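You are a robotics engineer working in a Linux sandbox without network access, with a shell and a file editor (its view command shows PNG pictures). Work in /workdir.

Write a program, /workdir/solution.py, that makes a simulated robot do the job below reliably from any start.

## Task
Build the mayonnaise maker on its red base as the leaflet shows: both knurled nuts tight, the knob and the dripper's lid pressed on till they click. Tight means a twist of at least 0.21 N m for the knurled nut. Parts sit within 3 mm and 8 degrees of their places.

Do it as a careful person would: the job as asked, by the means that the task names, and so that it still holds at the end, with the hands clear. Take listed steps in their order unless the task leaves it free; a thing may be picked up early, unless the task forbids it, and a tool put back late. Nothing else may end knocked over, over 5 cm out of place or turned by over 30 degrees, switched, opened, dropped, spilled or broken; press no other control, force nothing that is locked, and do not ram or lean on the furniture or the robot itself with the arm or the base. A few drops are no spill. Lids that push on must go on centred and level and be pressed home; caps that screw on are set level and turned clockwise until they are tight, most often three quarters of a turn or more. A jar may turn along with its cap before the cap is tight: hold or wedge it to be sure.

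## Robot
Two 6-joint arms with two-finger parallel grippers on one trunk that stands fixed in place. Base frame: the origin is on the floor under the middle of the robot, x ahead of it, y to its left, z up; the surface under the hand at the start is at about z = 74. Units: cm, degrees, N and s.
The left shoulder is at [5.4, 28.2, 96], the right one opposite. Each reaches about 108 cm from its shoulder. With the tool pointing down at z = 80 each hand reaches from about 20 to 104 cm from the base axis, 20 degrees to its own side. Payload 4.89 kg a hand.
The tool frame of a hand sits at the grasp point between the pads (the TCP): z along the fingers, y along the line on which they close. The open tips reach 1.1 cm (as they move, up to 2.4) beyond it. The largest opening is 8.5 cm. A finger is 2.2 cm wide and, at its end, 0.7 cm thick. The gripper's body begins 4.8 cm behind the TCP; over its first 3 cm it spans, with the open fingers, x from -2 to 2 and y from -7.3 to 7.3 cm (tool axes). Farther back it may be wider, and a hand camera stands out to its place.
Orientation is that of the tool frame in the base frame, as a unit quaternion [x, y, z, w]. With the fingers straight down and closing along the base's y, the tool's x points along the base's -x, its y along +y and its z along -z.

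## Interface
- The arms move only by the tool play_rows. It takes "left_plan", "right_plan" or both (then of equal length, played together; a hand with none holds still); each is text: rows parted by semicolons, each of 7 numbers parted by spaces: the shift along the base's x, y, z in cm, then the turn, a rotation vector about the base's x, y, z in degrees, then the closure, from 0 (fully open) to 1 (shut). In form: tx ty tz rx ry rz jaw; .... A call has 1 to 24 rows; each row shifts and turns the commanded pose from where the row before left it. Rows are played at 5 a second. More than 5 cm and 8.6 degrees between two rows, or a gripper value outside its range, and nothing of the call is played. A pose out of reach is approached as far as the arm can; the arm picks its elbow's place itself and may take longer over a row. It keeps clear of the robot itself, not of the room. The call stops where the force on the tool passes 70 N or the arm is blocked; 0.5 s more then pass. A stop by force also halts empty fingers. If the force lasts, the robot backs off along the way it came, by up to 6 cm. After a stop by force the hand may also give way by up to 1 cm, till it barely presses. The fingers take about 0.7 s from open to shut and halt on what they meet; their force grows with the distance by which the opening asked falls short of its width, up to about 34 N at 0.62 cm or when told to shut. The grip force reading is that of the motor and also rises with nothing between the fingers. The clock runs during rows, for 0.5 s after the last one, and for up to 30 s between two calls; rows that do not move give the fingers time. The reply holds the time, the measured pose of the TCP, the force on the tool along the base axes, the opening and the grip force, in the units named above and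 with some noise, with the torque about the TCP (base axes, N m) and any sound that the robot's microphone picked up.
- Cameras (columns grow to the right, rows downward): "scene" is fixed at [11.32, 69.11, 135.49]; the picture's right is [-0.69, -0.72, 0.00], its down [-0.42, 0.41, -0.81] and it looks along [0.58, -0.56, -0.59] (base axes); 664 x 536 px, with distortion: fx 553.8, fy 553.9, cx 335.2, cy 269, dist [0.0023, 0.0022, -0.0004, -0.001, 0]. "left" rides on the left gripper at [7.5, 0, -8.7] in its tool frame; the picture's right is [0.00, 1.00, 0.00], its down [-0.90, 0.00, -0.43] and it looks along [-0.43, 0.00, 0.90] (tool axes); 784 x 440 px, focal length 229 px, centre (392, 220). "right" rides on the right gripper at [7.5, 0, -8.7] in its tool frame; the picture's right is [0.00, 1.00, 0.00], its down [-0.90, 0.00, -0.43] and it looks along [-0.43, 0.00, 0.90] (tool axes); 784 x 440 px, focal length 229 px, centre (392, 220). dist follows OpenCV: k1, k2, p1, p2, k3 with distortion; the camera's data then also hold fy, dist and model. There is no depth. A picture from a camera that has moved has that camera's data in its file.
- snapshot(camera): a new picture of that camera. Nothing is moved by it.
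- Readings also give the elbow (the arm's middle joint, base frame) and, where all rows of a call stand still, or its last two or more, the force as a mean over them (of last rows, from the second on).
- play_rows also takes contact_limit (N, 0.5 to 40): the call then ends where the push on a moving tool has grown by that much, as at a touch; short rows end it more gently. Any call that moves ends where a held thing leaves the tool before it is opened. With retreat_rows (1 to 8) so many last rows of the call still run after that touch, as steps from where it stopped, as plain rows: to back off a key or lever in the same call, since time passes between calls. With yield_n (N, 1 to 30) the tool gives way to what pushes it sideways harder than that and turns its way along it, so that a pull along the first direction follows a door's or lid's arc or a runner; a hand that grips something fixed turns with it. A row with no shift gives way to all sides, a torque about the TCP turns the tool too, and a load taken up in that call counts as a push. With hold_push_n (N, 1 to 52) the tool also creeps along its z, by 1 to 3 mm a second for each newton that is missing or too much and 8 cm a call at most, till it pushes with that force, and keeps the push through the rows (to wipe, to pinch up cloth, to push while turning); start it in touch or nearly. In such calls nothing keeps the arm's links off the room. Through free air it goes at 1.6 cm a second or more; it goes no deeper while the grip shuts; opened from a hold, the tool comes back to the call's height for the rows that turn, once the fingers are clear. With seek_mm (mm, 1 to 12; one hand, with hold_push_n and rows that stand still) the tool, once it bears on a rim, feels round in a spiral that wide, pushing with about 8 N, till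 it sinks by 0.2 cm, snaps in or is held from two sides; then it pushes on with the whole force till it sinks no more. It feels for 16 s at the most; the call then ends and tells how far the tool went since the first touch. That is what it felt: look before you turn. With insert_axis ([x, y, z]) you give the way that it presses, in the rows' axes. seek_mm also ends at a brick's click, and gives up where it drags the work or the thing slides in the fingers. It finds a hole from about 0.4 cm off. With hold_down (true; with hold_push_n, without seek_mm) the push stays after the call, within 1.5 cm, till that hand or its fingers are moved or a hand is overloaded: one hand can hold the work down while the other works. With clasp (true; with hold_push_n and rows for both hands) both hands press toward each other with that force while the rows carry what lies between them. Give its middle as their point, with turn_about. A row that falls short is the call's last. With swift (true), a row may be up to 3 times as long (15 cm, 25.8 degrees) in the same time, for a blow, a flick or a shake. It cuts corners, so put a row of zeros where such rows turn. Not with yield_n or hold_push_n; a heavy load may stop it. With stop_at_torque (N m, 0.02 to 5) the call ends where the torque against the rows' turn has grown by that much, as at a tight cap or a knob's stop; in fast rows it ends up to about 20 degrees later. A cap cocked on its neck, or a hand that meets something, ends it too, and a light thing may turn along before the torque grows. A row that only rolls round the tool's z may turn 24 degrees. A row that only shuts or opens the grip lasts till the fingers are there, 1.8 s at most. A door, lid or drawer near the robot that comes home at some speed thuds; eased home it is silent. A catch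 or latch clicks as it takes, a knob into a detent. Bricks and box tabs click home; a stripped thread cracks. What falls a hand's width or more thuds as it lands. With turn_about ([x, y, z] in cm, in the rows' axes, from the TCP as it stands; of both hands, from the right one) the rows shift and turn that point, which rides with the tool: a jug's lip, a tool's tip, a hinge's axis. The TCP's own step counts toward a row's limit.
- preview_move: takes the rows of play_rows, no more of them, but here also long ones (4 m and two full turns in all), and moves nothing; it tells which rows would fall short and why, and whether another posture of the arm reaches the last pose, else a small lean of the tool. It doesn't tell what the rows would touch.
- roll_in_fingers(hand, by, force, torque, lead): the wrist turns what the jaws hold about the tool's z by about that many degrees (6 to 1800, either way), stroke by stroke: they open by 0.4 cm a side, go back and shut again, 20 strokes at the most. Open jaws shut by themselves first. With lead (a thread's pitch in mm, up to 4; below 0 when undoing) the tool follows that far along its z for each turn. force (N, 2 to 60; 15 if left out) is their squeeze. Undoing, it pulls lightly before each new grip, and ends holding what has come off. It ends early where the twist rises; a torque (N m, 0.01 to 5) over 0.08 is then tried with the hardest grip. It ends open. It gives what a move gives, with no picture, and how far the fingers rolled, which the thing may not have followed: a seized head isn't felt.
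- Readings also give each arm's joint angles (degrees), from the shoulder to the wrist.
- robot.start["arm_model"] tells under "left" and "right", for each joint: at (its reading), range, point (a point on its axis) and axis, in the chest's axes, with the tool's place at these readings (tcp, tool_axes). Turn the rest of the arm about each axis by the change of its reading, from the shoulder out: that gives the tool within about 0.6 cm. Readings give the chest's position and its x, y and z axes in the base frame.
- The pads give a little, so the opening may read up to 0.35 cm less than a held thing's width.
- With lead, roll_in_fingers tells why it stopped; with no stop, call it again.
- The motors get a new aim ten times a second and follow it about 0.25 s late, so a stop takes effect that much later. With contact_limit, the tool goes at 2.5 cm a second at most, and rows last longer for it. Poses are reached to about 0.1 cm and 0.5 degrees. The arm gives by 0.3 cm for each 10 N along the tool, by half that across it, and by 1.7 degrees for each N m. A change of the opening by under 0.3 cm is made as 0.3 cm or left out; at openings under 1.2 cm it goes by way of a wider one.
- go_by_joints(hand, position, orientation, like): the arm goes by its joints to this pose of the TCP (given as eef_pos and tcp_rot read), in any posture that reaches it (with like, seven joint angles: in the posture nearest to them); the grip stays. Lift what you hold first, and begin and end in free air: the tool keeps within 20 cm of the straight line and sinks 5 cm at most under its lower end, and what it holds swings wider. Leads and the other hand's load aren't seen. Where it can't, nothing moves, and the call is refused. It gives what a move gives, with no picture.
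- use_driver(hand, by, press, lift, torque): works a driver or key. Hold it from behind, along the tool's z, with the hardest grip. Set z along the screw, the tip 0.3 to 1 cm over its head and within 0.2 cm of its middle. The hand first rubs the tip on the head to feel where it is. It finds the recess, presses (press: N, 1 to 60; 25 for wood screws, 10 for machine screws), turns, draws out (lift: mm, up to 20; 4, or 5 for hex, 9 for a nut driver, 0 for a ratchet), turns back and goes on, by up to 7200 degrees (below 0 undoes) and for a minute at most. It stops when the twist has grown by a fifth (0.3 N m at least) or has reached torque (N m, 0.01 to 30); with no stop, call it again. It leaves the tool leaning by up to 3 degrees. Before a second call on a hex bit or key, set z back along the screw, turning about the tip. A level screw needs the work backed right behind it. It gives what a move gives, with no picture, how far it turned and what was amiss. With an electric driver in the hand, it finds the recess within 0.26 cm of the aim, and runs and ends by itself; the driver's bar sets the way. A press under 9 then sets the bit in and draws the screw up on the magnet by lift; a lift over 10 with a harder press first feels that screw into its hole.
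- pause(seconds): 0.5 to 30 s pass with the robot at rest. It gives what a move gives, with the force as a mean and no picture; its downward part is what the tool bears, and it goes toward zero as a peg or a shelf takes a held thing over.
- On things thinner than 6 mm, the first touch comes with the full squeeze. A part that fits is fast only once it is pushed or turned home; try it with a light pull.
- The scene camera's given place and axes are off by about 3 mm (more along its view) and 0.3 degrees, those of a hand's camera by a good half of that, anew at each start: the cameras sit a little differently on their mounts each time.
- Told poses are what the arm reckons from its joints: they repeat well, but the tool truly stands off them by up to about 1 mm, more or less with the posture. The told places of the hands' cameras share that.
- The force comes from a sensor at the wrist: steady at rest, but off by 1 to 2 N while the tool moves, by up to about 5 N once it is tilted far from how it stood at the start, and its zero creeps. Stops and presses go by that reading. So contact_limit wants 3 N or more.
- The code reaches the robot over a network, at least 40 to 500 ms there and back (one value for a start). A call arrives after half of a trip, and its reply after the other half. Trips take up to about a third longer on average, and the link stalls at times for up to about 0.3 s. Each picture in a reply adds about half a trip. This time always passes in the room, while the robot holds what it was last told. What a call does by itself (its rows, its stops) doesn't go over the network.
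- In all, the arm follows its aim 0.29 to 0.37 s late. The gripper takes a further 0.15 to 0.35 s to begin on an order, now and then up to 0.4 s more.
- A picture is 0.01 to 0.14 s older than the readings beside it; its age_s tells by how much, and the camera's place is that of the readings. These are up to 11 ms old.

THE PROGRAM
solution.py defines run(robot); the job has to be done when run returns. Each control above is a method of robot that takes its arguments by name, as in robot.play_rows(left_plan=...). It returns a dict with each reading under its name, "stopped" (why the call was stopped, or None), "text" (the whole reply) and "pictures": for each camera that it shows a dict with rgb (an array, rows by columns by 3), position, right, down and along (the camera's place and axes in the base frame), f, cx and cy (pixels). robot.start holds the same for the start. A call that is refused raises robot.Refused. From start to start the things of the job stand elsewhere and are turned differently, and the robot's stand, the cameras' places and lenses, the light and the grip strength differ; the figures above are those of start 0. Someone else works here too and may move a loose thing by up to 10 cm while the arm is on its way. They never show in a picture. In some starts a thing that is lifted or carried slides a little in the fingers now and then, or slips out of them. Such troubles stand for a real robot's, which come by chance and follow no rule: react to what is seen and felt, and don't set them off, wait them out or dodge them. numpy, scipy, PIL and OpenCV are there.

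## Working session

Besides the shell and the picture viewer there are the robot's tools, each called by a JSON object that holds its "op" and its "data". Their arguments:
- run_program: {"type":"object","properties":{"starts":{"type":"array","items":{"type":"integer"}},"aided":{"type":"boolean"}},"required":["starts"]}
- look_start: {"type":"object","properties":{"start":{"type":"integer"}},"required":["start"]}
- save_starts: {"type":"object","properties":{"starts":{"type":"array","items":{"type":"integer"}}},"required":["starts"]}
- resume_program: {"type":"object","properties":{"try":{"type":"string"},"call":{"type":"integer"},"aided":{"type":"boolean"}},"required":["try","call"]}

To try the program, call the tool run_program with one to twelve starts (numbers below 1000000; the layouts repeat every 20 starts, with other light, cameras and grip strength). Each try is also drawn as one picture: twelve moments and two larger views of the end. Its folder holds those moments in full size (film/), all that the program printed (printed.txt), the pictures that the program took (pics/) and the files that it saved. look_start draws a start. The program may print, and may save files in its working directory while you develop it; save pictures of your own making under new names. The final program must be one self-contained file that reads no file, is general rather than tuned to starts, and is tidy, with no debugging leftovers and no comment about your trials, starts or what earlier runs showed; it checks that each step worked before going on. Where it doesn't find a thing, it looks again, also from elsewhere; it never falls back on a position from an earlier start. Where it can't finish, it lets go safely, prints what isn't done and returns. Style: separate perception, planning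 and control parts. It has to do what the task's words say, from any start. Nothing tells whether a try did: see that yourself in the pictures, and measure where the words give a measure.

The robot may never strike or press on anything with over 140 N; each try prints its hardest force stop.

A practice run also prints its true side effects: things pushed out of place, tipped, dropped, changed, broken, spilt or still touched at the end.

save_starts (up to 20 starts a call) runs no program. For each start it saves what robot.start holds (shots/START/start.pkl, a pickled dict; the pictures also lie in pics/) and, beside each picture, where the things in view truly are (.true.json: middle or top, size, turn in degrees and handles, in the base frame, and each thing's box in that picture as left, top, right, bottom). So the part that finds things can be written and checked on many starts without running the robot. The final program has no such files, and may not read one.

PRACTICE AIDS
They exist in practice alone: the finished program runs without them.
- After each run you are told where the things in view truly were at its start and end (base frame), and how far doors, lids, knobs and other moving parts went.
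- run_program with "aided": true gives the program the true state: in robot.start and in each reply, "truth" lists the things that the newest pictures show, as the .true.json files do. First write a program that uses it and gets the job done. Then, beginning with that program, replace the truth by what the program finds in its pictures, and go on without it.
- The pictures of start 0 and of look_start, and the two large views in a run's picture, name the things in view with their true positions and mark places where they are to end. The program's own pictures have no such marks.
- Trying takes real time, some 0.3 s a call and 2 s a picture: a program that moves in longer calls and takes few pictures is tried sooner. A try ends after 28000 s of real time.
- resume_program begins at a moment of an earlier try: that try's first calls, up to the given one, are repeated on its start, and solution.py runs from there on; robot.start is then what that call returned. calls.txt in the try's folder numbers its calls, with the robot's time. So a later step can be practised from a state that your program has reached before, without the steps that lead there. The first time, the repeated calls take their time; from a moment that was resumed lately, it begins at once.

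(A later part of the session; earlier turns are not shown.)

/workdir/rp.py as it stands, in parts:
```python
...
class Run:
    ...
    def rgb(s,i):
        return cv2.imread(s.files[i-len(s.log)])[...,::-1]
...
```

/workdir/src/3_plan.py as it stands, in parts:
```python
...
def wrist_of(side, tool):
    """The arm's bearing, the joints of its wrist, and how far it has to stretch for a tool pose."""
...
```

{"op": "run_program", "data": {"starts": [58,59,60,61,62,63,64,65,66,67,68,69], "aided": true}}

```text
start 58: the program ran to its end; ended at 2072 s after 1005 calls; force stops 0; side effects: none; picture: runs/024_start58/film.png
truly, at the start (base frame, cm): mixer base middle [60.4, 11.1, 82.3], turned -76.0 degrees; mixing bowl middle [73.7, 39.0, 78.1], turned -83.0 degrees; gear deck middle [57.4, 36.9, 75.0], turned -80.0 degrees; geared beater middle [85.2, -9.5, 80.8], turned -109.0 degrees; geared beater middle [83.2, -15.1, 80.8], turned -109.0 degrees; drive gear middle [50.1, -4.9, 76.5], turned -91.0 degrees; top bridge middle [75.8, 9.9, 74.5], turned -81.0 degrees; crank arm middle [41.8, -7.1, 75.2], turned -110.0 degrees; oil dripper middle [81.4, -20.3, 85.3], turned -109.0 degrees; tall pillar middle [69.8, -17.0, 79.4], turned -97.0 degrees; short spacer middle [71.0, -7.1, 76.4], turned -97.0 degrees; tall pillar middle [69.2, -22.0, 79.4], turned -97.0 degrees; short spacer middle [70.4, -12.1, 76.4], turned -97.0 degrees; crank knob middle [48.7, -12.2, 75.6], turned -95.0 degrees; dripper lid middle [68.6, 28.1, 74.9], turned -102.0 degrees; knurled nut middle [65.7, -9.0, 76.0], turned -97.0 degrees
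truly, at the end (base frame, cm): mixer base middle [60.3, 11.1, 82.3], turned -76.0 degrees; mixing bowl middle [60.4, 11.1, 79.7], turned -99.0 degrees; gear deck middle [60.1, 11.0, 85.7], turned -76.0 degrees; geared beater middle [58.6, 12.8, 82.7], turned -91.0 degrees; geared beater middle [59.6, 8.5, 82.7], turned 89.0 degrees; drive gear middle [62.4, 11.5, 88.4], turned -166.0 degrees; top bridge middle [61.2, 11.3, 88.9], turned -76.0 degrees; crank arm middle [62.8, 9.9, 90.7], turned -76.0 degrees; oil dripper middle [56.0, 9.9, 87.2], turned -82.0 degrees; tall pillar middle [58.3, 19.3, 80.4], turned -12.0 degrees; tall pillar middle [62.3, 2.7, 80.4], turned -24.0 degrees; short spacer middle [62.3, 2.8, 87.1], turned -39.0 degrees; crank knob middle [63.3, 8.1, 92.1], turned -116.0 degrees; dripper lid middle [56.0, 9.9, 90.7], turned -55.0 degrees; knurled nut middle [58.3, 19.3, 90.2], turned -173.0 degrees; knurled nut middle [62.3, 2.8, 90.2], turned -173.0 degrees
(dropped pillar|)
pillar: the pillar has slipped out
(dropped beater)
beater: the beater has slipped out
beater: the hand met something on its way to the beater
beater: the beater is not where it was
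beater: the beater is not where it was
(dropped dripper|)
dripper: the dripper has slipped out
(dropped lid)
lid: the lid has slipped out
built t 2072.4 cpu 205

start 59: the program ran to its end; ended at 1099 s after 569 calls; force stops 0; side effects: none; picture: runs/024_start59/film.png
truly, at the start (base frame, cm): mixer base middle [67.1, 12.5, 82.3], turned -92.0 degrees; mixing bowl middle [74.7, 39.3, 78.1], turned -109.0 degrees; gear deck middle [49.0, 26.0, 75.0], turned -105.0 degrees; geared beater middle [80.6, -5.9, 80.8], turned -80.0 degrees; geared beater middle [81.6, -11.8, 80.8], turned -80.0 degrees; drive gear middle [49.4, 5.1, 76.5], turned -68.0 degrees; top bridge middle [79.3, 10.3, 74.5], turned -94.0 degrees; crank arm middle [48.1, -12.7, 75.2], turned -102.0 degrees; oil dripper middle [82.5, -17.2, 85.3], turned -80.0 degrees; tall pillar middle [69.9, -13.1, 79.4], turned -83.0 degrees; short spacer middle [68.7, -3.2, 76.4], turned -83.0 degrees; tall pillar middle [70.5, -18.1, 79.4], turned -83.0 degrees; short spacer middle [69.3, -8.1, 76.4], turned -83.0 degrees; crank knob middle [56.1, -20.8, 75.6], turned -114.0 degrees; dripper lid middle [75.4, 27.8, 74.9], turned -89.0 degrees; knurled nut middle [64.1, -6.2, 76.0], turned -83.0 degrees
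truly, at the end (base frame, cm): mixer base middle [67.1, 12.5, 82.3], turned -92.0 degrees; mixing bowl middle [74.7, 39.3, 78.1], turned -109.0 degrees; gear deck middle [49.0, 26.0, 75.0], turned -105.0 degrees; geared beater middle [80.6, -5.9, 80.8], turned -80.0 degrees; geared beater middle [81.6, -11.8, 80.8], turned -80.0 degrees; top bridge middle [79.3, 10.3, 74.5], turned -94.0 degrees; oil dripper middle [82.5, -17.2, 85.3], turned -80.0 degrees; tall pillar middle [69.9, -13.1, 79.4], turned -98.0 degrees; short spacer middle [68.7, -3.2, 76.4], turned -83.0 degrees; tall pillar middle [70.5, -18.1, 79.4], turned -83.0 degrees; short spacer middle [68.2, 3.0, 77.4], turned -102.0 degrees; crank knob middle [60.8, -36.0, 75.6], turned 76.0 degrees; dripper lid middle [75.4, 27.8, 74.9], turned -89.0 degrees; knurled nut middle [65.0, -14.2, 76.0], turned -83.0 degrees; peg board middle [67.1, -10.9, 75.5], turned -83.0 degrees; beater rack middle [81.5, -11.3, 79.0], turned -80.0 degrees
spacer U
gear| U
nut| U
pillar| U
pillar| U
nut 180 90 90 90 90 90 GAVE UP
knob| 87 U

start 60: the program ran to its end; ended at 2167 s after 972 calls; force stops 0; side effects: none; picture: runs/024_start60/film.png
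truly, at the start (base frame, cm): mixer base middle [64.6, 10.6, 82.3], turned -91.0 degrees; mixing bowl middle [75.2, 40.8, 78.1], turned -82.0 degrees; gear deck middle [55.6, 37.9, 75.0], turned -68.0 degrees; geared beater middle [89.8, -4.8, 80.8], turned -121.0 degrees; geared beater middle [86.7, -9.9, 80.8], turned -121.0 degrees; drive gear middle [47.2, -2.9, 76.5], turned -61.0 degrees; top bridge middle [78.8, 13.0, 74.5], turned -93.0 degrees; crank arm middle [55.5, -9.9, 75.2], turned -56.0 degrees; oil dripper middle [83.9, -14.6, 85.3], turned -121.0 degrees; tall pillar middle [70.6, -16.5, 79.4], turned -105.0 degrees; short spacer middle [73.2, -6.9, 76.4], turned -105.0 degrees; tall pillar middle [69.2, -21.3, 79.4], turned -105.0 degrees; short spacer middle [71.9, -11.7, 76.4], turned -105.0 degrees; crank knob middle [45.6, -14.4, 75.6], turned -66.0 degrees; dripper lid middle [68.9, 27.9, 74.9], turned -78.0 degrees; knurled nut middle [67.7, -8.0, 76.0], turned -105.0 degrees
truly, at the end (base frame, cm): mixer base middle [64.6, 10.6, 82.3], turned -91.0 degrees; mixing bowl middle [64.7, 10.6, 79.7], turned -126.0 degrees; gear deck middle [64.3, 10.5, 85.7], turned -91.0 degrees; geared beater middle [63.4, 12.7, 82.7], turned 43.0 degrees; geared beater middle [63.3, 8.4, 82.7], turned -114.0 degrees; drive gear middle [66.7, 10.5, 88.4], turned -90.0 degrees; top bridge middle [65.5, 10.6, 88.9], turned -91.0 degrees; crank arm middle [55.5, -9.9, 75.2], turned -56.0 degrees; oil dripper middle [78.5, -7.5, 77.3], turned -106.0 degrees; tall pillar middle [64.3, 2.1, 80.4], turned -55.0 degrees; short spacer middle [64.3, 2.1, 87.1], turned -60.0 degrees; crank knob middle [45.6, -14.4, 75.6], turned -66.0 degrees; dripper lid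 middle [68.9, 27.9, 74.9], turned -78.0 degrees; knurled nut middle [64.4, 2.1, 90.2], turned 166.0 degrees
bowl: the bowl is not where it was
(dropped pillar|)
pillar: the pillar has slipped out
(dropped beater)
beater: the beater has slipped out
beater: the right hand did not get to where it was sent
(dropped nut)
nut: the nut has slipped out
(dropped dripper)
dripper: the dripper has slipped out
dripper: the dripper is not where it was
dripper: the dripper is not where it was
dripper: the dripper is not where it was
dripper: the dripper is not where it was
dripper: the dripper is not where it was
dripper: the dripper is not where it was
dripper: the dripper is not where it was
NOT DONE dripper t 2166.6 cpu 217

start 61: the program ran to its end; ended at 1600 s after 701 calls; force stops 0; side effects: sw nut0 on the floor; picture: runs/024_start61/film.png
truly, at the start (base frame, cm): mixer base middle [65.4, 13.1, 82.3], turned -97.0 degrees; mixing bowl middle [75.7, 40.3, 78.1], turned -86.0 degrees; gear deck middle [58.0, 39.3, 75.0], turned -77.0 degrees; geared beater middle [87.2, 3.5, 80.8], turned -86.0 degrees; geared beater middle [87.6, -2.5, 80.8], turned -86.0 degrees; drive gear middle [53.9, -4.2, 76.5], turned -64.0 degrees; top bridge middle [78.4, 11.7, 74.5], turned -94.0 degrees; crank arm middle [53.7, -12.0, 75.2], turned -77.0 degrees; oil dripper middle [87.9, -7.9, 85.3], turned -86.0 degrees; tall pillar middle [74.5, -17.0, 79.4], turned -88.0 degrees; short spacer middle [74.3, -7.0, 76.4], turned -88.0 degrees; tall pillar middle [74.7, -22.0, 79.4], turned -88.0 degrees; short spacer middle [74.4, -12.0, 76.4], turned -88.0 degrees; crank knob middle [41.2, -11.8, 75.6], turned -88.0 degrees; dripper lid middle [76.1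, 27.9, 74.9], turned -66.0 degrees; knurled nut middle [69.3, -9.6, 76.0], turned -88.0 degrees
truly, at the end (base frame, cm): mixer base middle [65.4, 13.1, 82.3], turned -97.0 degrees; mixing bowl middle [75.7, 40.3, 78.1], turned -86.0 degrees; gear deck middle [58.0, 39.3, 75.0], turned -77.0 degrees; geared beater middle [87.2, 3.5, 80.8], turned -86.0 degrees; geared beater middle [87.6, -2.5, 80.8], turned -86.0 degrees; drive gear middle [53.1, -4.4, 76.5], turned -73.0 degrees; top bridge middle [78.4, 11.7, 74.5], turned -94.0 degrees; crank arm middle [57.3, -4.0, 75.4], turned -5.0 degrees; oil dripper middle [87.9, -7.9, 85.3], turned -86.0 degrees; tall pillar middle [74.5, -17.0, 79.4], turned -88.0 degrees; short spacer middle [74.3, -7.0, 76.4], turned -88.0 degrees; tall pillar middle [67.2, 5.8, 80.4], turned -101.0 degrees; short spacer middle [74.4, -12.0, 76.4], turned -88.0 degrees; crank knob middle [44.6, -19.3, 75.6], turned -30.0 degrees; dripper lid middle [71.1, 21.3, 77.2], turned -64.0 degrees; knurled nut middle [33.6, -142.3, 1.4], turned 175.0 degrees
nut !not found !not found !not found
pillar U
pillar U
nut !not found !not found !not found
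knob| 87 U
lid !not found !not found !not found
crank 60 !no hand can get at the fallen crank 60 !no hand can get at the fallen crank 60 !no hand can get at the fallen crank

start 62: the program ran to its end; ended at 843 s after 449 calls; force stops 0; side effects: none; picture: runs/024_start62/film.png
truly, at the start (base frame, cm): mixer base middle [66.2, 11.0, 82.3], turned -91.0 degrees; mixing bowl middle [74.6, 41.3, 78.1], turned -76.0 degrees; gear deck middle [50.1, 35.6, 75.0], turned -123.0 degrees; geared beater middle [92.3, -5.4, 80.8], turned -121.0 degrees; geared beater middle [89.3, -10.5, 80.8], turned -121.0 degrees; drive gear middle [50.7, -1.9, 76.5], turned -70.0 degrees; top bridge middle [79.3, 11.4, 74.5], turned -92.0 degrees; crank arm middle [52.0, -15.3, 75.2], turned -97.0 degrees; oil dripper middle [86.5, -15.3, 85.3], turned -121.0 degrees; tall pillar middle [71.9, -14.4, 79.4], turned -86.0 degrees; short spacer middle [71.2, -4.4, 76.4], turned -86.0 degrees; tall pillar middle [72.3, -19.4, 79.4], turned -86.0 degrees; short spacer middle [71.5, -9.4, 76.4], turned -86.0 degrees; crank knob middle [59.2, -11.7, 75.6], turned -75.0 degrees; dripper lid middle [78.8, 26.4, 74.9], turned -82.0 degrees; knurled nut middle [66.4, -7.3, 76.0], turned -86.0 degrees
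truly, at the end (base frame, cm): mixer base middle [66.2, 11.0, 82.3], turned -91.0 degrees; mixing bowl middle [66.3, 11.0, 79.7], turned -106.0 degrees; gear deck middle [66.1, 11.0, 85.7], turned -91.0 degrees; geared beater middle [77.0, 4.2, 80.6], turned -124.0 degrees; geared beater middle [65.1, 13.2, 82.7], turned -152.0 degrees; drive gear middle [50.7, -1.9, 76.5], turned -70.0 degrees; top bridge middle [79.3, 11.4, 74.5], turned -92.0 degrees; crank arm middle [52.0, -15.3, 75.2], turned -97.0 degrees; oil dripper middle [86.5, -15.3, 85.3], turned -121.0 degrees; short spacer middle [71.2, -4.4, 76.4], turned -86.0 degrees; tall pillar middle [66.1, 2.5, 80.4], turned -161.0 degrees; short spacer middle [71.6, -9.4, 76.4], turned -88.0 degrees; crank knob middle [59.2, -11.7, 75.6], turned -75.0 degrees; dripper lid middle [78.8, 26.4, 74.9], turned -82.0 degrees; knurled nut middle [66.4, -7.3, 76.0], turned -86.0 degrees; knurled nut middle [67.0, -15.3, 76.0], turned -86.0 degrees
(dropped pillar)
pillar: the pillar has slipped out
(dropped beater)
beater: the beater has slipped out
beater: no beater is to be seen
beater: no beater is to be seen
beater: no beater is to be seen
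beater: no beater is to be seen
beater: no beater is to be seen
beater: no beater is to be seen
beater: no beater is to be seen
beater: no beater is to be seen
NOT DONE beater t 842.7 cpu 122

start 63: the program ran to its end; ended at 1053 s after 614 calls; force stops 0; side effects: none; picture: runs/024_start63/film.png
truly, at the start (base frame, cm): mixer base middle [61.7, 11.7, 82.3], turned -89.0 degrees; mixing bowl middle [75.5, 39.5, 78.1], turned -80.0 degrees; gear deck middle [59.0, 36.5, 75.0], turned -88.0 degrees; geared beater middle [82.8, -12.5, 80.8], turned -64.0 degrees; drive gear middle [50.0, 3.9, 76.5], turned -99.0 degrees; top bridge middle [78.1, 12.5, 74.5], turned -86.0 degrees; crank arm middle [52.5, -11.0, 75.2], turned -82.0 degrees; oil dripper middle [85.3, -17.4, 85.3], turned -64.0 degrees; tall pillar middle [71.5, -13.6, 79.4], turned -92.0 degrees; short spacer middle [71.9, -3.6, 76.4], turned -92.0 degrees; tall pillar middle [71.3, -18.6, 79.4], turned -92.0 degrees; short spacer middle [71.7, -8.6, 76.4], turned -92.0 degrees; crank knob middle [54.7, -23.8, 75.6], turned -109.0 degrees; dripper lid middle [79.9, 26.2, 74.9], turned -81.0 degrees; knurled nut middle [66.8, -5.9, 76.0], turned -92.0 degrees; knurled nut middle [66.5, -13.9, 76.0], turned -92.0 degrees
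truly, at the end (base frame, cm): mixer base middle [61.7, 11.7, 82.3], turned -89.0 degrees; mixing bowl middle [75.5, 39.5, 78.1], turned -80.0 degrees; gear deck middle [59.0, 36.5, 75.0], turned -88.0 degrees; geared beater middle [80.2, -7.1, 80.8], turned -64.0 degrees; geared beater middle [82.8, -12.5, 80.8], turned -64.0 degrees; drive gear middle [50.0, 3.9, 76.5], turned -98.0 degrees; top bridge middle [78.1, 12.5, 74.5], turned -86.0 degrees; crank arm middle [59.6, -6.5, 75.2], turned 73.0 degrees; oil dripper middle [85.3, -17.4, 85.3], turned -64.0 degrees; tall pillar middle [65.2, 2.4, 80.4], turned -99.0 degrees; short spacer middle [77.5, -3.1, 74.8], turned -174.0 degrees; tall pillar middle [71.3, -18.6, 79.4], turned -93.0 degrees; short spacer middle [71.7, -8.6, 76.4], turned -92.0 degrees; crank knob middle [54.7, -23.7, 75.6], turned -83.0 degrees; dripper lid middle [44.0, 28.0, 75.6], turned -90.0 degrees; knurled nut middle [59.7, -36.0, 74.8], turned 84.0 degrees
pillar U
nut| 135 U
knob| U
lid 180 90 90 90 90 90 GAVE UP
crank U
spacer !not found 90 !no hand can get at the fallen spacer 90 !no hand can get at the fallen spacer
gear| U

start 64: the program ran to its end; ended at 1245 s after 578 calls; force stops 0; side effects: none; picture: runs/024_start64/film.png
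truly, at the start (base frame, cm): mixer base middle [62.4, 12.0, 82.3], turned -92.0 degrees; mixing bowl middle [76.4, 37.6, 78.1], turned -92.0 degrees; gear deck middle [53.8, 38.8, 75.0], turned -67.0 degrees; geared beater middle [83.5, -7.7, 80.8], turned -67.0 degrees; geared beater middle [85.9, -13.3, 80.8], turned -67.0 degrees; drive gear middle [49.1, 5.0, 76.5], turned -111.0 degrees; top bridge middle [76.7, 11.4, 74.5], turned -81.0 degrees; crank arm middle [53.0, -4.3, 75.2], turned -121.0 degrees; oil dripper middle [88.0, -18.3, 85.3], turned -67.0 degrees; tall pillar middle [68.6, -13.7, 79.4], turned -90.0 degrees; short spacer middle [68.6, -3.7, 76.4], turned -90.0 degrees; tall pillar middle [68.7, -18.7, 79.4], turned -90.0 degrees; short spacer middle [68.6, -8.7, 76.4], turned -90.0 degrees; crank knob middle [52.1, -13.7, 75.6], turned -63.0 degrees; dripper lid middle [67.7, 26.2, 74.9], turned -77.0 degrees; knurled nut middle [63.6, -6.2, 76.0], turned -90.0 degrees
truly, at the end (base frame, cm): mixer base middle [62.5, 12.0, 82.3], turned -93.0 degrees; mixing bowl middle [62.6, 12.1, 79.7], turned -125.0 degrees; gear deck middle [62.4, 12.0, 85.7], turned -93.0 degrees; geared beater middle [61.4, 14.2, 82.7], turned -48.0 degrees; geared beater middle [55.5, 31.2, 75.4], turned 137.0 degrees; drive gear middle [49.1, 5.0, 76.5], turned -111.0 degrees; top bridge middle [76.7, 11.4, 74.5], turned -81.0 degrees; crank arm middle [53.0, -4.3, 75.2], turned -121.0 degrees; oil dripper middle [88.1, -18.3, 85.3], turned -67.0 degrees; tall pillar middle [62.9, 20.5, 80.4], turned -129.0 degrees; short spacer middle [68.6, -3.7, 76.4], turned -90.0 degrees; tall pillar middle [62.1, 3.5, 80.4], turned -83.0 degrees; short spacer middle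 [68.6, -8.7, 76.4], turned -90.0 degrees; crank knob middle [52.1, -13.7, 75.6], turned -63.0 degrees; dripper lid middle [67.7, 26.2, 74.9], turned -77.0 degrees; knurled nut middle [63.6, -6.2, 76.0], turned -90.0 degrees
(dropped pillar|)
pillar: the pillar has slipped out
(dropped beater)
beater: the beater has slipped out
beater: the fingers closed to 2.96 cm, not to 3.3 cm
beater: the fingers closed to 2.96 cm, not to 3.3 cm
beater: the right hand did not get to where it was sent
beater: the fingers closed to 2.96 cm, not to 3.3 cm
beater: the right hand did not get to where it was sent
beater: the beater is not where it was
beater: the beater is not where it was
NOT DONE beater t 1245.2 cpu 181

start 65: the program ran to its end; ended at 1055 s after 572 calls; force stops 0; side effects: none; picture: runs/024_start65/film.png
truly, at the start (base frame, cm): mixer base middle [60.5, 13.8, 82.3], turned -92.0 degrees; mixing bowl middle [75.7, 41.6, 78.1], turned -76.0 degrees; gear deck middle [55.8, 37.8, 75.0], turned -112.0 degrees; geared beater middle [78.4, -8.8, 80.8], turned -73.0 degrees; geared beater middle [80.2, -14.6, 80.8], turned -73.0 degrees; drive gear middle [47.2, -2.4, 76.5], turned -78.0 degrees; top bridge middle [76.6, 8.6, 74.5], turned -102.0 degrees; crank arm middle [49.7, -12.1, 75.2], turned -105.0 degrees; oil dripper middle [81.8, -19.8, 85.3], turned -73.0 degrees; tall pillar middle [69.1, -16.8, 79.4], turned -92.0 degrees; short spacer middle [69.4, -6.8, 76.4], turned -92.0 degrees; tall pillar middle [68.9, -21.8, 79.4], turned -92.0 degrees; short spacer middle [69.2, -11.8, 76.4], turned -92.0 degrees; crank knob middle [50.7, -20.6, 75.6], turned -112.0 degrees; dripper lid middle [70.5, 28.4, 74.9], turned -58.0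 degrees; knurled nut middle [64.3, -9.2, 76.0], turned -92.0 degrees
truly, at the end (base frame, cm): mixer base middle [60.5, 13.8, 82.3], turned -92.0 degrees; mixing bowl middle [75.7, 41.6, 78.1], turned -76.0 degrees; gear deck middle [55.8, 37.8, 75.0], turned -112.0 degrees; geared beater middle [78.4, -8.8, 80.8], turned -73.0 degrees; geared beater middle [80.2, -14.6, 80.8], turned -73.0 degrees; drive gear middle [47.5, -2.5, 76.5], turned -76.0 degrees; top bridge middle [76.6, 8.6, 74.5], turned -102.0 degrees; crank arm middle [60.7, -1.4, 75.2], turned 156.0 degrees; oil dripper middle [81.8, -19.8, 85.3], turned -73.0 degrees; tall pillar middle [69.0, -16.9, 79.4], turned -92.0 degrees; short spacer middle [69.4, -6.9, 76.4], turned -92.0 degrees; tall pillar middle [44.8, -27.9, 78.2], turned 158.0 degrees; short spacer middle [69.3, -11.9, 76.4], turned -94.0 degrees; crank knob middle [50.6, -20.6, 75.6], turned -123.0 degrees; dripper lid middle [45.4, 12.0, 75.0], turned -162.0 degrees; knurled nut middle [61.4, -35.9, 74.8], turned 105.0 degrees
knob| U
lid 180 90 U
crank 180 !the crank is not where it was U
spacer| U
gear| U
nut 90 U
pillar !not found 90 U

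start 66: the program ran to its end; ended at 1671 s after 927 calls; force stops 0; side effects: none; picture: runs/024_start66/film.png
truly, at the start (base frame, cm): mixer base middle [63.0, 10.9, 82.3], turned -78.0 degrees; mixing bowl middle [75.6, 41.6, 78.1], turned -94.0 degrees; gear deck middle [56.9, 38.8, 75.0], turned -101.0 degrees; geared beater middle [83.4, -11.2, 80.8], turned -115.0 degrees; geared beater middle [80.9, -16.7, 80.8], turned -115.0 degrees; drive gear middle [49.7, 0.5, 76.5], turned -91.0 degrees; top bridge middle [78.3, 10.3, 74.5], turned -96.0 degrees; crank arm middle [56.3, -15.0, 75.2], turned -71.0 degrees; oil dripper middle [78.5, -21.7, 85.3], turned -115.0 degrees; tall pillar middle [69.0, -18.8, 79.4], turned -91.0 degrees; short spacer middle [69.3, -8.8, 76.4], turned -91.0 degrees; tall pillar middle [68.9, -23.8, 79.4], turned -91.0 degrees; short spacer middle [69.1, -13.8, 76.4], turned -91.0 degrees; crank knob middle [48.1, -17.5, 75.6], turned -75.0 degrees; dripper lid middle [69.7, 31.4, 74.9], turned -96.0 degrees; knurled nut middle [64.2, -11.1, 76.0], turned -91.0 degrees
truly, at the end (base frame, cm): mixer base middle [63.5, 10.6, 82.3], turned -82.0 degrees; mixing bowl middle [63.5, 10.6, 79.7], turned -116.0 degrees; gear deck middle [63.4, 10.6, 85.7], turned -82.0 degrees; geared beater middle [62.1, 12.6, 82.7], turned -105.0 degrees; geared beater middle [62.6, 8.3, 82.7], turned -77.0 degrees; drive gear middle [65.7, 10.8, 88.4], turned 9.0 degrees; top bridge middle [78.4, 10.3, 74.5], turned -95.0 degrees; crank arm middle [56.3, -15.0, 75.2], turned -71.0 degrees; oil dripper middle [78.5, -21.7, 85.3], turned -115.0 degrees; tall pillar middle [62.4, 19.0, 80.4], turned -119.0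 degrees; short spacer middle [62.4, 18.9, 87.1], turned -44.0 degrees; tall pillar middle [64.7, 2.2, 80.4], turned -41.0 degrees; short spacer middle [82.6, 10.6, 74.8], turned 29.0 degrees; crank knob middle [48.1, -17.5, 75.6], turned -75.0 degrees; dripper lid middle [69.7, 31.4, 74.9], turned -96.0 degrees; knurled nut middle [64.2, -11.1, 76.0], turned -91.0 degrees
(dropped pillar|)
pillar: the pillar has slipped out
deck: the base is not where it was
(dropped beater)
beater: the beater has slipped out
beater: the hand met something on its way to the beater
beater: the fingers closed to 2.50 cm, not to 1.4 cm
beater: the hand met something on its way to the beater
beater: the beater is not where it was
beater: the beater is not where it was
(dropped spacer|)
spacer: the spacer has slipped out
spacer: stopped in row 6 (right hand): the held thing left the tool; the commanded pose is now the measured one
spacer: no spacer is to be seen
spacer: no spacer is to be seen
spacer: no spacer is to be seen
spacer: no spacer is to be seen
spacer: no spacer is to be seen
spacer: no spacer is to be seen
spacer: no spacer is to be seen
NOT DONE spacer t 1671.3 cpu 278

start 67: the program ran to its end; ended at 1238 s after 717 calls; force stops 0; side effects: none; picture: runs/024_start67/film.png
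truly, at the start (base frame, cm): mixer base middle [62.6, 12.2, 82.3], turned -81.0 degrees; mixing bowl middle [74.6, 40.8, 78.1], turned -102.0 degrees; gear deck middle [59.5, 37.0, 75.0], turned -99.0 degrees; geared beater middle [83.2, -11.1, 80.8], turned -104.0 degrees; geared beater middle [81.7, -16.9, 80.8], turned -104.0 degrees; drive gear middle [46.4, 0.5, 76.5], turned -99.0 degrees; top bridge middle [78.3, 11.9, 74.5], turned -91.0 degrees; crank arm middle [55.3, -12.2, 75.2], turned -102.0 degrees; oil dripper middle [80.4, -22.2, 85.3], turned -104.0 degrees; tall pillar middle [69.8, -15.2, 79.4], turned -102.0 degrees; short spacer middle [71.8, -5.5, 76.4], turned -102.0 degrees; tall pillar middle [68.8, -20.1, 79.4], turned -102.0 degrees; short spacer middle [70.8, -10.3, 76.4], turned -102.0 degrees; crank knob middle [51.2, -23.4, 75.6], turned -68.0 degrees; dripper lid middle [74.8, 28.6, 74.9], turned -117.0 degrees; knurled nut middle [66.4, -6.9, 76.0], turned -102.0 degrees
truly, at the end (base frame, cm): mixer base middle [62.6, 12.2, 82.3], turned -81.0 degrees; mixing bowl middle [74.6, 40.8, 78.1], turned -102.0 degrees; gear deck middle [59.5, 37.0, 75.0], turned -99.0 degrees; geared beater middle [83.2, -11.1, 80.8], turned -104.0 degrees; geared beater middle [81.7, -16.9, 80.8], turned -104.0 degrees; drive gear middle [47.2, -6.1, 76.5], turned -96.0 degrees; top bridge middle [78.3, 11.9, 74.5], turned -91.0 degrees; crank arm middle [71.8, 1.6, 75.2], turned -168.0 degrees; oil dripper middle [80.4, -22.2, 85.3], turned -104.0 degrees; tall pillar middle [69.8, -15.3, 79.4], turned -102.0 degrees; short spacer middle [71.9, -5.4, 76.4], turned -100.0 degrees; tall pillar middle [68.8, -20.2, 79.4], turned -71.0 degrees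; short spacer middle [68.3, -10.3, 76.4], turned -51.0 degrees; crank knob middle [51.2, -23.4, 75.6], turned -68.0 degrees; dripper lid middle [74.8, 28.6, 74.9], turned -117.0 degrees; knurled nut middle [70.1, -7.2, 76.0], turned -149.0 degrees
crank U
spacer U
gear U
nut 90 90 90 90 90 90 GAVE UP
pillar| U
pillar| U
nut 90 90 90 90 90 90 GAVE UP

start 68: the program ran to its end; ended at 1146 s after 548 calls; force stops 0; side effects: none; picture: runs/024_start68/film.png
truly, at the start (base frame, cm): mixer base middle [62.8, 11.8, 82.3], turned -82.0 degrees; mixing bowl middle [74.7, 40.7, 78.1], turned -99.0 degrees; gear deck middle [57.4, 36.2, 75.0], turned -100.0 degrees; geared beater middle [89.8, -8.1, 80.8], turned -111.0 degrees; geared beater middle [87.7, -13.7, 80.8], turned -111.0 degrees; drive gear middle [47.8, -3.4, 76.5], turned -84.0 degrees; top bridge middle [77.5, 14.3, 74.5], turned -77.0 degrees; crank arm middle [50.2, -17.6, 75.2], turned -89.0 degrees; oil dripper middle [85.8, -18.8, 85.3], turned -111.0 degrees; tall pillar middle [69.8, -18.0, 79.4], turned -100.0 degrees; short spacer middle [71.4, -8.2, 76.4], turned -100.0 degrees; tall pillar middle [68.9, -22.9, 79.4], turned -100.0 degrees; short spacer middle [70.6, -13.1, 76.4], turned -100.0 degrees; crank knob middle [49.5, -10.9, 75.6], turned -112.0 degrees; dripper lid middle [71.0, 30.6, 74.9], turned -82.0 degrees; knurled nut middle [66.1, -9.8, 76.0], turned -100.0 degrees
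truly, at the end (base frame, cm): mixer base middle [62.8, 11.8, 82.3], turned -82.0 degrees; mixing bowl middle [62.8, 11.8, 79.7], turned -120.0 degrees; gear deck middle [62.6, 11.8, 85.8], turned -81.0 degrees; geared beater middle [49.7, 11.6, 75.4], turned -90.0 degrees; geared beater middle [87.7, -13.7, 80.8], turned -111.0 degrees; drive gear middle [47.8, -3.4, 76.5], turned -84.0 degrees; top bridge middle [77.9, 14.5, 74.5], turned -75.0 degrees; crank arm middle [50.2, -17.6, 75.2], turned -89.0 degrees; oil dripper middle [85.8, -18.8, 85.3], turned -111.0 degrees; tall pillar middle [61.5, 20.1, 80.4], turned -30.0 degrees; short spacer middle [71.4, -8.2, 76.4], turned -100.0 degrees; tall pillar middle [64.0, 3.4, 80.4], turned -44.0 degrees; short spacer middle [70.6, -13.1, 76.4], turned -100.0 degrees; crank knob middle [49.5, -10.9, 75.6], turned -112.0 degrees; dripper lid middle [71.0, 30.6, 74.9], turned -82.0 degrees; knurled nut middle [66.1, -9.8, 76.0], turned -100.0 degrees
(dropped pillar)
pillar: the pillar has slipped out
(dropped beater)
beater: the beater has slipped out
beater: the beater is not where it was
beater: the right hand did not get to where it was sent
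beater: the beater is not where it was
beater: the right hand did not get to where it was sent
beater: the right hand did not get to where it was sent
beater: the right hand did not get to where it was sent
beater: the right hand did not get to where it was sent
NOT DONE beater t 1146.0 cpu 143

start 69: the program ran to its end; ended at 1224 s after 630 calls; force stops 0; side effects: sw nut0 on the floor; picture: runs/024_start69/film.png
truly, at the start (base frame, cm): mixer base middle [62.1, 10.8, 82.3], turned -90.0 degrees; mixing bowl middle [75.2, 38.2, 78.1], turned -98.0 degrees; gear deck middle [55.2, 37.1, 75.0], turned -80.0 degrees; geared beater middle [76.9, -8.3, 80.8], turned -87.0 degrees; geared beater middle [77.3, -14.3, 80.8], turned -87.0 degrees; drive gear middle [46.5, 6.1, 76.5], turned -107.0 degrees; top bridge middle [76.8, 14.3, 74.5], turned -72.0 degrees; crank arm middle [58.3, -12.8, 75.2], turned -61.0 degrees; oil dripper middle [77.6, -19.8, 85.3], turned -87.0 degrees; tall pillar middle [69.8, -15.0, 79.4], turned -90.0 degrees; short spacer middle [69.8, -5.0, 76.4], turned -90.0 degrees; tall pillar middle [69.8, -20.0, 79.4], turned -90.0 degrees; short spacer middle [69.8, -10.0, 76.4], turned -90.0 degrees; crank knob middle [51.9, -25.0, 75.6], turned -123.0 degrees; dripper lid middle [73.7, 28.4, 74.9], turned -85.0 degrees; knurled nut middle [64.8, -7.5, 76.0], turned -90.0 degrees
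truly, at the end (base frame, cm): mixer base middle [62.1, 10.8, 82.3], turned -90.0 degrees; mixing bowl middle [75.2, 38.2, 78.1], turned -98.0 degrees; gear deck middle [55.2, 37.1, 75.0], turned -80.0 degrees; geared beater middle [76.9, -8.3, 80.8], turned -87.0 degrees; geared beater middle [77.3, -14.3, 80.8], turned -87.0 degrees; drive gear middle [51.5, 7.3, 76.5], turned -103.0 degrees; top bridge middle [76.8, 14.3, 74.5], turned -72.0 degrees; crank arm middle [58.3, -12.8, 75.2], turned -61.0 degrees; oil dripper middle [77.6, -19.8, 85.3], turned -87.0 degrees; tall pillar middle [69.8, -15.0, 79.4], turned -90.0 degrees; short spacer middle [69.8, -5.0, 76.4], turned -90.0 degrees; tall pillar middle [61.9, 8.9, 76.8], turned -153.0 degrees; short spacer middle [69.8, -10.0, 76.4], turned -90.0 degrees; crank knob middle [51.8, -25.0, 75.6], turned -129.0 degrees; dripper lid middle [72.2, 13.7, 74.9], turned 58.0 degrees; knurled nut middle [43.8, -11.9, 74.8], turned -23.0 degrees
gear PICK the gear is not where it was U
nut !not found !not found !not found
pillar U
pillar !not found 90 !the commanded pose is now the measured one 75 !the pillar is not where it was
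nut 135 U
knob| U
lid !not found !not found !not found
```

```bash
cd /workdir && for s in 59 67 63 65; do echo "-- $s"; grep "close_in\|identify\|touch" runs/024_start$s/notes.txt | grep -A2 "close_in \(nut\|lid\).*pitch -\?[1-9]\|close_in \(nut\|lid\)" | grep -v "^--" | tail -n +3 | head -13 | cut -c1-150; done
```

```text
-- 59
  337.9 #171  close_in pillar left pitch 10 yaw -30 -> pitch 10 yaw -15 cost 0.5 to [67.14 12.49 90.  ]
  518.0 #269  close_in nut left pitch 0 yaw -25 -> pitch 0 yaw -15 cost 3.3 to [67.14 12.49 90.  ]
  592.5 #308    identify nut [103, 104, 105] True 180 at [58.71 -5.21 74.89] tilt 178 err [ 0.01 -0.01  0.09] true tilt 180
  592.5 #308   close_in nut right pitch 36 yaw -8 -> pitch -52 yaw -1 cost 20.3 to [ 44.   -28.    75.39]
  634.7 #326   touch at 4.0 N short [ 0.04 -0.01  0.65] F [ 0.1 -1.   1.4]
  661.8 #342    identify nut [111, 112, 113] True 90 at [ 44.77 -28.13  75.5 ] tilt 91 err [-0.03 -0.03  0.1 ] true tilt 90
  661.8 #342   close_in nut right pitch -15 yaw 0 -> pitch -16 yaw -0 cost 8.5 to [ 44. -28.  74.]
  698.4 #359   touch at 4.0 N short [0.02 0.   0.71] F [ 0.3 -0.5  0.8]
  724.2 #375    identify nut [119, 120, 121] True 90 at [ 43.96 -27.86  75.4 ] tilt 92 err [-0.04  0.04 -0.  ] true tilt 90
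  724.2 #375   close_in nut right pitch 0 yaw 1 -> pitch -2 yaw -0 cost 8.8 to [ 44. -28.  74.]
  761.5 #392   touch at 4.0 N short [ 0.03 -0.03  0.63] F [0.1 0.6 0.4]
  786.8 #408    identify nut [127, 128, 129] True 90 at [ 43.94 -27.98  75.4 ] tilt 91 err [0.04 0.02 0.  ] true tilt 90
  786.8 #408   close_in nut right pitch 0 yaw -0 -> pitch -1 yaw -0 cost 8.6 to [ 44. -28.  74.]
-- 67
  369.8 #208   close_in nut left pitch 0 yaw 1 -> pitch -0 yaw -0 cost 8.8 to [44. 28. 74.]
  406.1 #225   touch at 4.0 N short [ 0.02 -0.02  0.58] F [-0.7  0.   0.3]
  429.1 #241    identify nut [80, 81, 82] True 90 at [44.02 28.44 75.43] tilt 91 err [-22.58  35.34  -0.57] true tilt 0
  429.1 #241   close_in nut left pitch 0 yaw -1 -> pitch -1 yaw 0 cost 8.5 to [44. 28. 74.]
  463.3 #259   touch at 4.0 N short [ 0.01 -0.07  0.57] F [-0.8  0.1  0. ]
  486.3 #275    identify nut [88, 89, 90] True 90 at [43.95 28.   75.43] tilt 91 err [-22.65  34.9   -0.57] true tilt 0
  486.3 #275   close_in nut left pitch 0 yaw 0 -> pitch -1 yaw 0 cost 8.5 to [44. 28. 74.]
  521.3 #293   touch at 4.0 N short [ 0.03 -0.02  0.6 ] F [-0.6 -0.5  0.2]
  543.9 #309    identify nut [96, 97, 98] True 90 at [44.01 27.83 75.35] tilt 91 err [-22.59  34.73  -0.65] true tilt 0
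  543.9 #309   close_in nut left pitch 0 yaw -1 -> pitch -1 yaw 0 cost 8.1 to [44. 28. 74.]
  577.4 #326   touch at 4.0 N short [ 0.05 -0.03  0.55] F [ 0.6 -0.2  0.5]
  600.4 #342    identify nut [104, 105, 106] True 90 at [44.02 27.75 75.42] tilt 90 err [-22.58  34.65  -0.58] true tilt 0
  600.4 #342   close_in nut left pitch 0 yaw 1 -> pitch -0 yaw -0 cost 8.5 to [44. 28. 74.]
-- 63
  202.2 #124   close_in nut right pitch 0 yaw 103 -> pitch -1 yaw 0 cost 8.8 to [ 60. -36.  74.]
  244.2 #143   touch at 4.0 N short [-0.01  0.01  0.55] F [-0.6 -0.1  0.4]
  266.4 #159    identify nut [52, 53, 54] True UPRIGHT at [ 59.74 -36.01  74.83] tilt 0 err [ 0.04 -0.01  0.03] true tilt 0
  347.6 #207  close_in lid left pitch 10 yaw 30 -> pitch 10 yaw -15 cost 3.4 to [61.67 11.64 90.  ]
  413.4 #247    identify lid [80, 81, 82] True 180 at [67.13 18.88 77.17] tilt 180 err [ 0.03 -0.02  0.07] true tilt 180
  413.4 #247   close_in lid left pitch 36 yaw -151 -> pitch -54 yaw 0 cost 20.7 to [44.   28.   75.59]
  463.0 #270   touch at 4.0 N short [-0.    0.02  0.63] F [ 0.7 -0.4 -0.4]
  486.3 #286    identify lid [88, 89, 90] True 90 at [44.86 27.77 75.67] tilt 90 err [-0.04 -0.03  0.07] true tilt 90
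  486.3 #286   close_in lid left pitch 0 yaw 1 -> pitch 0 yaw 0 cost 5.4 to [44. 28. 74.]
  519.8 #304   touch at 4.0 N short [ 0.05 -0.03  0.68] F [-0.7 -0.5  0.5]
  541.9 #320    identify lid [96, 97, 98] True 90 at [44.05 27.5  75.64] tilt 90 err [-0.05 -0.    0.04] true tilt 90
  541.9 #320   close_in lid left pitch 0 yaw 0 -> pitch 0 yaw 0 cost 5.5 to [44. 28. 74.]
  575.7 #338   touch at 4.0 N short [-0.01 -0.    0.69] F [-0.4 -0.2  0.1]
-- 65
  219.2 #127   close_in lid left pitch 36 yaw -37 -> pitch -54 yaw -0 cost 22.6 to [44.   12.   75.59]
  256.3 #145   touch at 4.0 N short [0.09 0.   0.71] F [ 0.3  0.9 -2.2]
  280.1 #161    identify lid [52, 53, 54] True 90 at [45.   11.88 75.68] tilt 89 err [-0.   -0.02  0.08] true tilt 90
  280.1 #161   close_in lid left pitch 36 yaw -0 -> pitch -53 yaw -0 cost 12.9 to [44.   12.   74.95]
  318.9 #180   touch at 4.0 N short [-0.05  0.03  0.75] F [-0.2  0.7 -2.2]
  343.0 #196    identify lid [60, 61, 62] True UPRIGHT at [45.36 12.01 74.93] tilt 0 err [-0.04  0.01 -0.07] true tilt 0
  705.2 #378  close_in nut right pitch 0 yaw -29 -> pitch 0 yaw 30 cost 4.6 to [60.48 13.82 90.  ]
  771.4 #418    identify nut [134, 135, 136] True 90 at [44.96 -5.43 75.46] tilt 91 err [-0.04 -0.03  0.06] true tilt 90
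  789.5 #428    identify crank [137, 138, 139] True UPRIGHT at [60.67 -1.45 75.24] tilt 0 err [-0.03 -0.05  0.04] true tilt 0
  804.5 #430   close_in nut right pitch 36 yaw -1 -> pitch -55 yaw -0 cost 22.4 to [ 60.  -36.   74.8]
  840.8 #450   touch at 4.0 N short [0.06 0.07 0.68] F [ 2.1  3.3 -0.6]
  863.7 #466    identify nut [145, 146, 147] True UPRIGHT at [ 61.44 -35.9   74.81] tilt 0 err [ 0.04 -0.    0.01] true tilt 0
```

```bash
cd /workdir && for s in 68 64 60; do echo "-- $s"; sed -n '/INJECTED DROP beater/,$p' runs/024_start$s/notes.txt | grep "close_in\|identify\|touch\|SETBACK\|STOPPED\|STRAYED\|inexact" | head -16 | cut -c1-170; done
```

```text
-- 68
  411.2 #224    SETBACK the beater has slipped out
  459.0 #250    identify beater [82, 83, 84] True 85 at [74.84  6.93 75.58] tilt 86 err [-0.06 -0.07  0.18] true tilt 85
  459.0 #250    close_in beater left pitch -15 yaw -68 -> pitch -16 yaw 1 cost 17.8 to [44. 12. 74.]
  486.4 #255     fit beater 85 STRAYED [85] [0.71] 100 moved [ 0.04 -0.   -0.01] [-0.   0.1  0.2] at [74.9   6.94 75.58] tilt 86 err [-0.   -0.06  0.18] true tilt 85
  489.8 #257     fit beater 85 STRAYED [85, 86] [0.73 0.05] 185 moved [ 0.   -0.01  0.  ] [-0.   0.1  0. ] at [74.9   6.93 75.58] tilt 86 err [0.2  0.33 0.18] true tilt 8
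  489.8 #257     SETBACK the beater is not where it was
  572.9 #288    close_in beater left pitch -0 yaw -79 -> pitch -2 yaw 1 cost 14.9 to [44. 12. 74.]
  581.1 #292     fit beater 85 STRAYED [100] [0.71] 129 moved [0.1  0.09 0.01] [ 0. -0.  0.] at [74.93  6.61 75.73] tilt 87 err [0.03 0.01 0.33] true tilt 85
  587.4 #296     fit beater 85 STRAYED [100, 101] [0.69 0.65] 267 moved [ 0.   -0.   -0.09] [ 0.  -0.1 -0.1] at [74.93  6.61 75.64] tilt 87 err [0.03 0.01 0.24] true tilt
  611.3 #307    touch at 4.0 N short [-0.02 -0.04  0.92] F [-1.1  0.8  0.1]
  635.9 #323     identify beater [105, 106, 107] True 85 at [48.92 11.98 75.51] tilt 85 err [ 0.02 -0.02  0.11] true tilt 85
  647.4 #325   close_in beater right pitch -55 yaw -179 -> pitch 30 yaw 53 cost 23.7 to [62.3  15.3  87.46]
  659.5 #330    fit beater 85 STRAYED [108] [0.81] 122 moved [-0.03  0.02 -0.  ] [ 0.   0.  -0.3] at [48.89 11.98 75.52] tilt 85 err [-0.01 -0.02  0.12] true tilt 85
  662.6 #332    fit beater 85 STRAYED [108, 109] [0.77 0.4 ] 222 moved [-0.   -0.02  0.05] [ 0.   0.1 -0. ] at [48.89 11.95 75.57] tilt 85 err [-0.11  0.05  0.17] true ti
  666.4 #335    SETBACK the right hand did not get to where it was sent
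  740.2 #367   close_in beater right pitch -55 yaw -179 -> pitch 30 yaw 53 cost 24.0 to [62.3  15.3  87.46]
-- 64
  508.3 #267    SETBACK the beater has slipped out
  559.2 #293    identify beater [92, 93, 94] True 85 at [71.25  7.15 75.4 ] tilt 85 err [ 0.05  0.05 -0.  ] true tilt 85
  587.1 #295    close_in beater right pitch 15 yaw 77 -> pitch 15 yaw -46 cost 20.3 to [ 52. -28.  74.]
  595.7 #299     fit beater 85 STRAYED [95] [0.76] 118 moved [ 0.05 -0.01  0.03] [ 0.  -0.2  0.2] at [71.28  7.14 75.41] tilt 85 err [0.08 0.04 0.01] true tilt 85
  600.9 #302     fit beater 85 STRAYED [95, 96] [0.76 0.57] 213 moved [-0.01 -0.07  0.12] [ 0.  -0.2 -0.1] at [71.27  7.07 75.51] tilt 85 err [ 0.07 -0.03  0.11] true til
  605.4 #304    SETBACK the fingers closed to 2.96 cm, not to 3.3 cm
  689.5 #345    identify beater [110, 111, 112] True 85 at [71.28  7.13 75.39] tilt 86 err [ 0.08  0.03 -0.01] true tilt 85
  689.5 #345    close_in beater left pitch 0 yaw -102 -> pitch 1 yaw -1 cost 19.2 to [60. 36. 74.]
  721.5 #350     fit beater 85 STRAYED [113] [0.79] 135 moved [-0.08  0.01  0.  ] [ 0.  -0.1 -0.3] at [71.23  7.14 75.39] tilt 86 err [ 0.03  0.04 -0.01] true tilt 85
  725.2 #352     fit beater 85 STRAYED [113, 114] [0.78 0.65] 272 moved [-0.03 -0.   -0.05] [ 0.  -0.2 -0.1] at [71.21  7.14 75.32] tilt 86 err [ 0.01  0.04 -0.08] true t
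  729.5 #354    SETBACK the fingers closed to 2.96 cm, not to 3.3 cm
  807.0 #391    SETBACK the right hand did not get to where it was sent
  855.7 #418    close_in beater left pitch 0 yaw -104 -> pitch 1 yaw -1 cost 21.8 to [60. 36. 74.]
  885.0 #422     fit beater 85 STRAYED [142] [0.75] 135 moved [-0.11  0.01  0.04] [ 0. -0. -0.] at [71.23  7.18 75.29] tilt 86 err [-0.07 -0.02 -0.11] true tilt 85
  890.2 #425     fit beater 85 STRAYED [142, 143] [0.72 0.64] 271 moved [0.01 0.01 0.03] [ 0.  -0.2  0.2] at [71.23  7.2  75.3 ] tilt 86 err [-0.07 -0.   -0.1 ] true tilt
  892.7 #426    SETBACK the fingers closed to 2.96 cm, not to 3.3 cm
-- 60
  476.7 #263    SETBACK the beater has slipped out
  523.4 #289    identify beater [93, 94, 95] True 85 at [73.86  3.14 75.45] tilt 84 err [ 0.06 -0.06  0.05] true tilt 85
  523.4 #289    close_in beater left pitch -0 yaw -73 -> pitch 1 yaw 1 cost 21.2 to [44. 12. 74.]
  550.5 #294     fit beater 85 STRAYED [96] [0.68] 135 moved [0.02 0.02 0.04] [-0.   0.1 -0.5] at [73.83  3.15 75.5 ] tilt 84 err [ 0.03 -0.05  0.1 ] true tilt 85
  553.7 #296     fit beater 85 STRAYED [96, 97] [0.68 0.56] 269 moved [0.01 0.03 0.1 ] [0.  0.1 0. ] at [73.84  3.18 75.61] tilt 84 err [ 0.04 -0.02  0.21] true tilt 85
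  577.1 #307    touch at 4.0 N short [-0.04  0.03  0.74] F [ 0.  -1.2 -0.3]
  602.7 #323     identify beater [101, 102, 103] True 85 at [49.01 12.43 75.48] tilt 85 err [ 0.11 -0.07  0.08] true tilt 85
  614.1 #325   close_in beater right pitch -55 yaw 178 -> pitch 30 yaw -1 cost 24.0 to [65.28 12.79 87.49]
  626.2 #330    fit beater 85 STRAYED [104] [0.77] 121 moved [-0.11  0.03  0.01] [ 0.   0.2 -0.4] at [48.89 12.41 75.51] tilt 85 err [-0.01 -0.09  0.11] true tilt 85
  630.9 #333    fit beater 85 STRAYED [104, 105] [0.74 0.3 ] 224 moved [ 0.02  0.01 -0.  ] [ 0.   0.3 -0.6] at [48.9  12.36 75.53] tilt 86 err [-0.4   0.06  0.13] true ti
  634.6 #336    SETBACK the right hand did not get to where it was sent
  706.9 #368   close_in beater right pitch -55 yaw 178 -> pitch 31 yaw -1 cost 23.4 to [65.28 12.79 87.49]
  719.0 #373    fit beater 85 STRAYED [119] [0.7] 122 moved [-0.16 -0.02 -0.03] [-0.   0.2 -0.2] at [49.26 12.26 75.58] tilt 86 err [-0.04 -0.04  0.18] true tilt 85
  725.1 #377    fit beater 85 STRAYED [119, 120] [0.65 0.33] 227 moved [-0.    0.    0.08] [ 0.   0.2 -0.3] at [49.24 12.23 75.68] tilt 86 err [-0.46  0.03  0.28] true ti
  728.9 #380    inexact [-0.33  0.07  0.18] [0.05 0.21 0.41]
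  760.9 #396    touch at 5.0 N short [-0.06 -0.02  0.53] F [-1.2  0.7 -2.1]
```

```bash
cd /workdir && sed -n '329,338p' runs/024_start68/calls.txt | cut -c1-260; ls runs/024_start68/film; python3 - <<'EOF'
from rp import *
R=Run('runs/024_start68');e=R.log[109];print(e['pose'],wrist_of('right',e['pose']))
R2=Run('runs/024_start60')
cv2.imwrite('v/a.png',np.vstack([R.rgb(109)[...,::-1],R2.rgb(105)[...,::-1]]))
EOF
grep -n -B3 -A3 "did not get" runs/024_start64/notes.txt | head -24 | cut -c1-170
```

```text
329 659.5 s play_rows
330 659.8 s snapshot
331 662.6 s play_rows
332 662.9 s snapshot
333 664.3 s play_rows
334 665.4 s play_rows
335 666.4 s play_rows
336 668.1 s play_rows
337 676.0 s play_rows
338 678.3 s play_rows
00_0s.png
01_42s.png
02_97s.png
03_142s.png
04_203s.png
05_283s.png
06_349s.png
07_484s.png
08_678s.png
09_838s.png
10_986s.png
11_1146s.png
[[ 0.57  0.02  0.82 42.93]
 [ 0.01 -1.    0.01 11.92]
 [ 0.82  0.01 -0.57 77.59]
 [ 0.    0.    0.    1.  ]] (np.float64(58.57905435353409), array([[23.1 , 11.7 , 91.46],
       [18.95,  4.9 , 85.42],
       [30.38, -2.09, 85.42]]), np.float64(47.95550209793825))
173-  739.6 #356  survey
174-  791.4 #384   stock base[ 62.6  12.   73.9 -93. ] bridge[ 75.8  11.2  74.  -80.9] gear[ 49.1   5.   74.  -21.1] dripper[ 88.1 -18.4  82.1  -0. ] nut[ 63.6 -14.3  75.
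175-  791.4 #384   examine
176:  807.0 #391    SETBACK the right hand did not get to where it was sent
177-  807.0 #391  clear_hand
178-  807.0 #391  survey
179-  855.7 #418   stock base[ 62.6  12.   73.9 -93. ] bridge[ 75.8  11.2  74.  -80.9] gear[ 49.1   4.9  74.  -21.1] dripper[ 88.1 -18.4  82.1  -0. ] nut[ 63.6 -14.3  75.
--
187-  902.7 #428  survey
188-  954.7 #456   stock base[ 62.6  12.   73.9 -93. ] bridge[ 75.8  11.2  74.1 -80.9] gear[ 49.1   4.9  74.  -21.1] dripper[ 88.1 -18.4  82.   -0. ] nut[ 63.6 -14.3  75.
189-  954.7 #456   examine
190:  969.7 #463    SETBACK the right hand did not get to where it was sent
191-  969.7 #463  clear_hand
192-  969.7 #463  survey
193- 1018.2 #490   stock base[ 62.6  12.   73.9 -93. ] bridge[ 75.8  11.2  74.  -80.9] gear[ 49.1   4.9  74.  -21.1] dripper[ 88.1 -18.4  82.1  -0. ] nut[ 63.6 -14.3  75.
```

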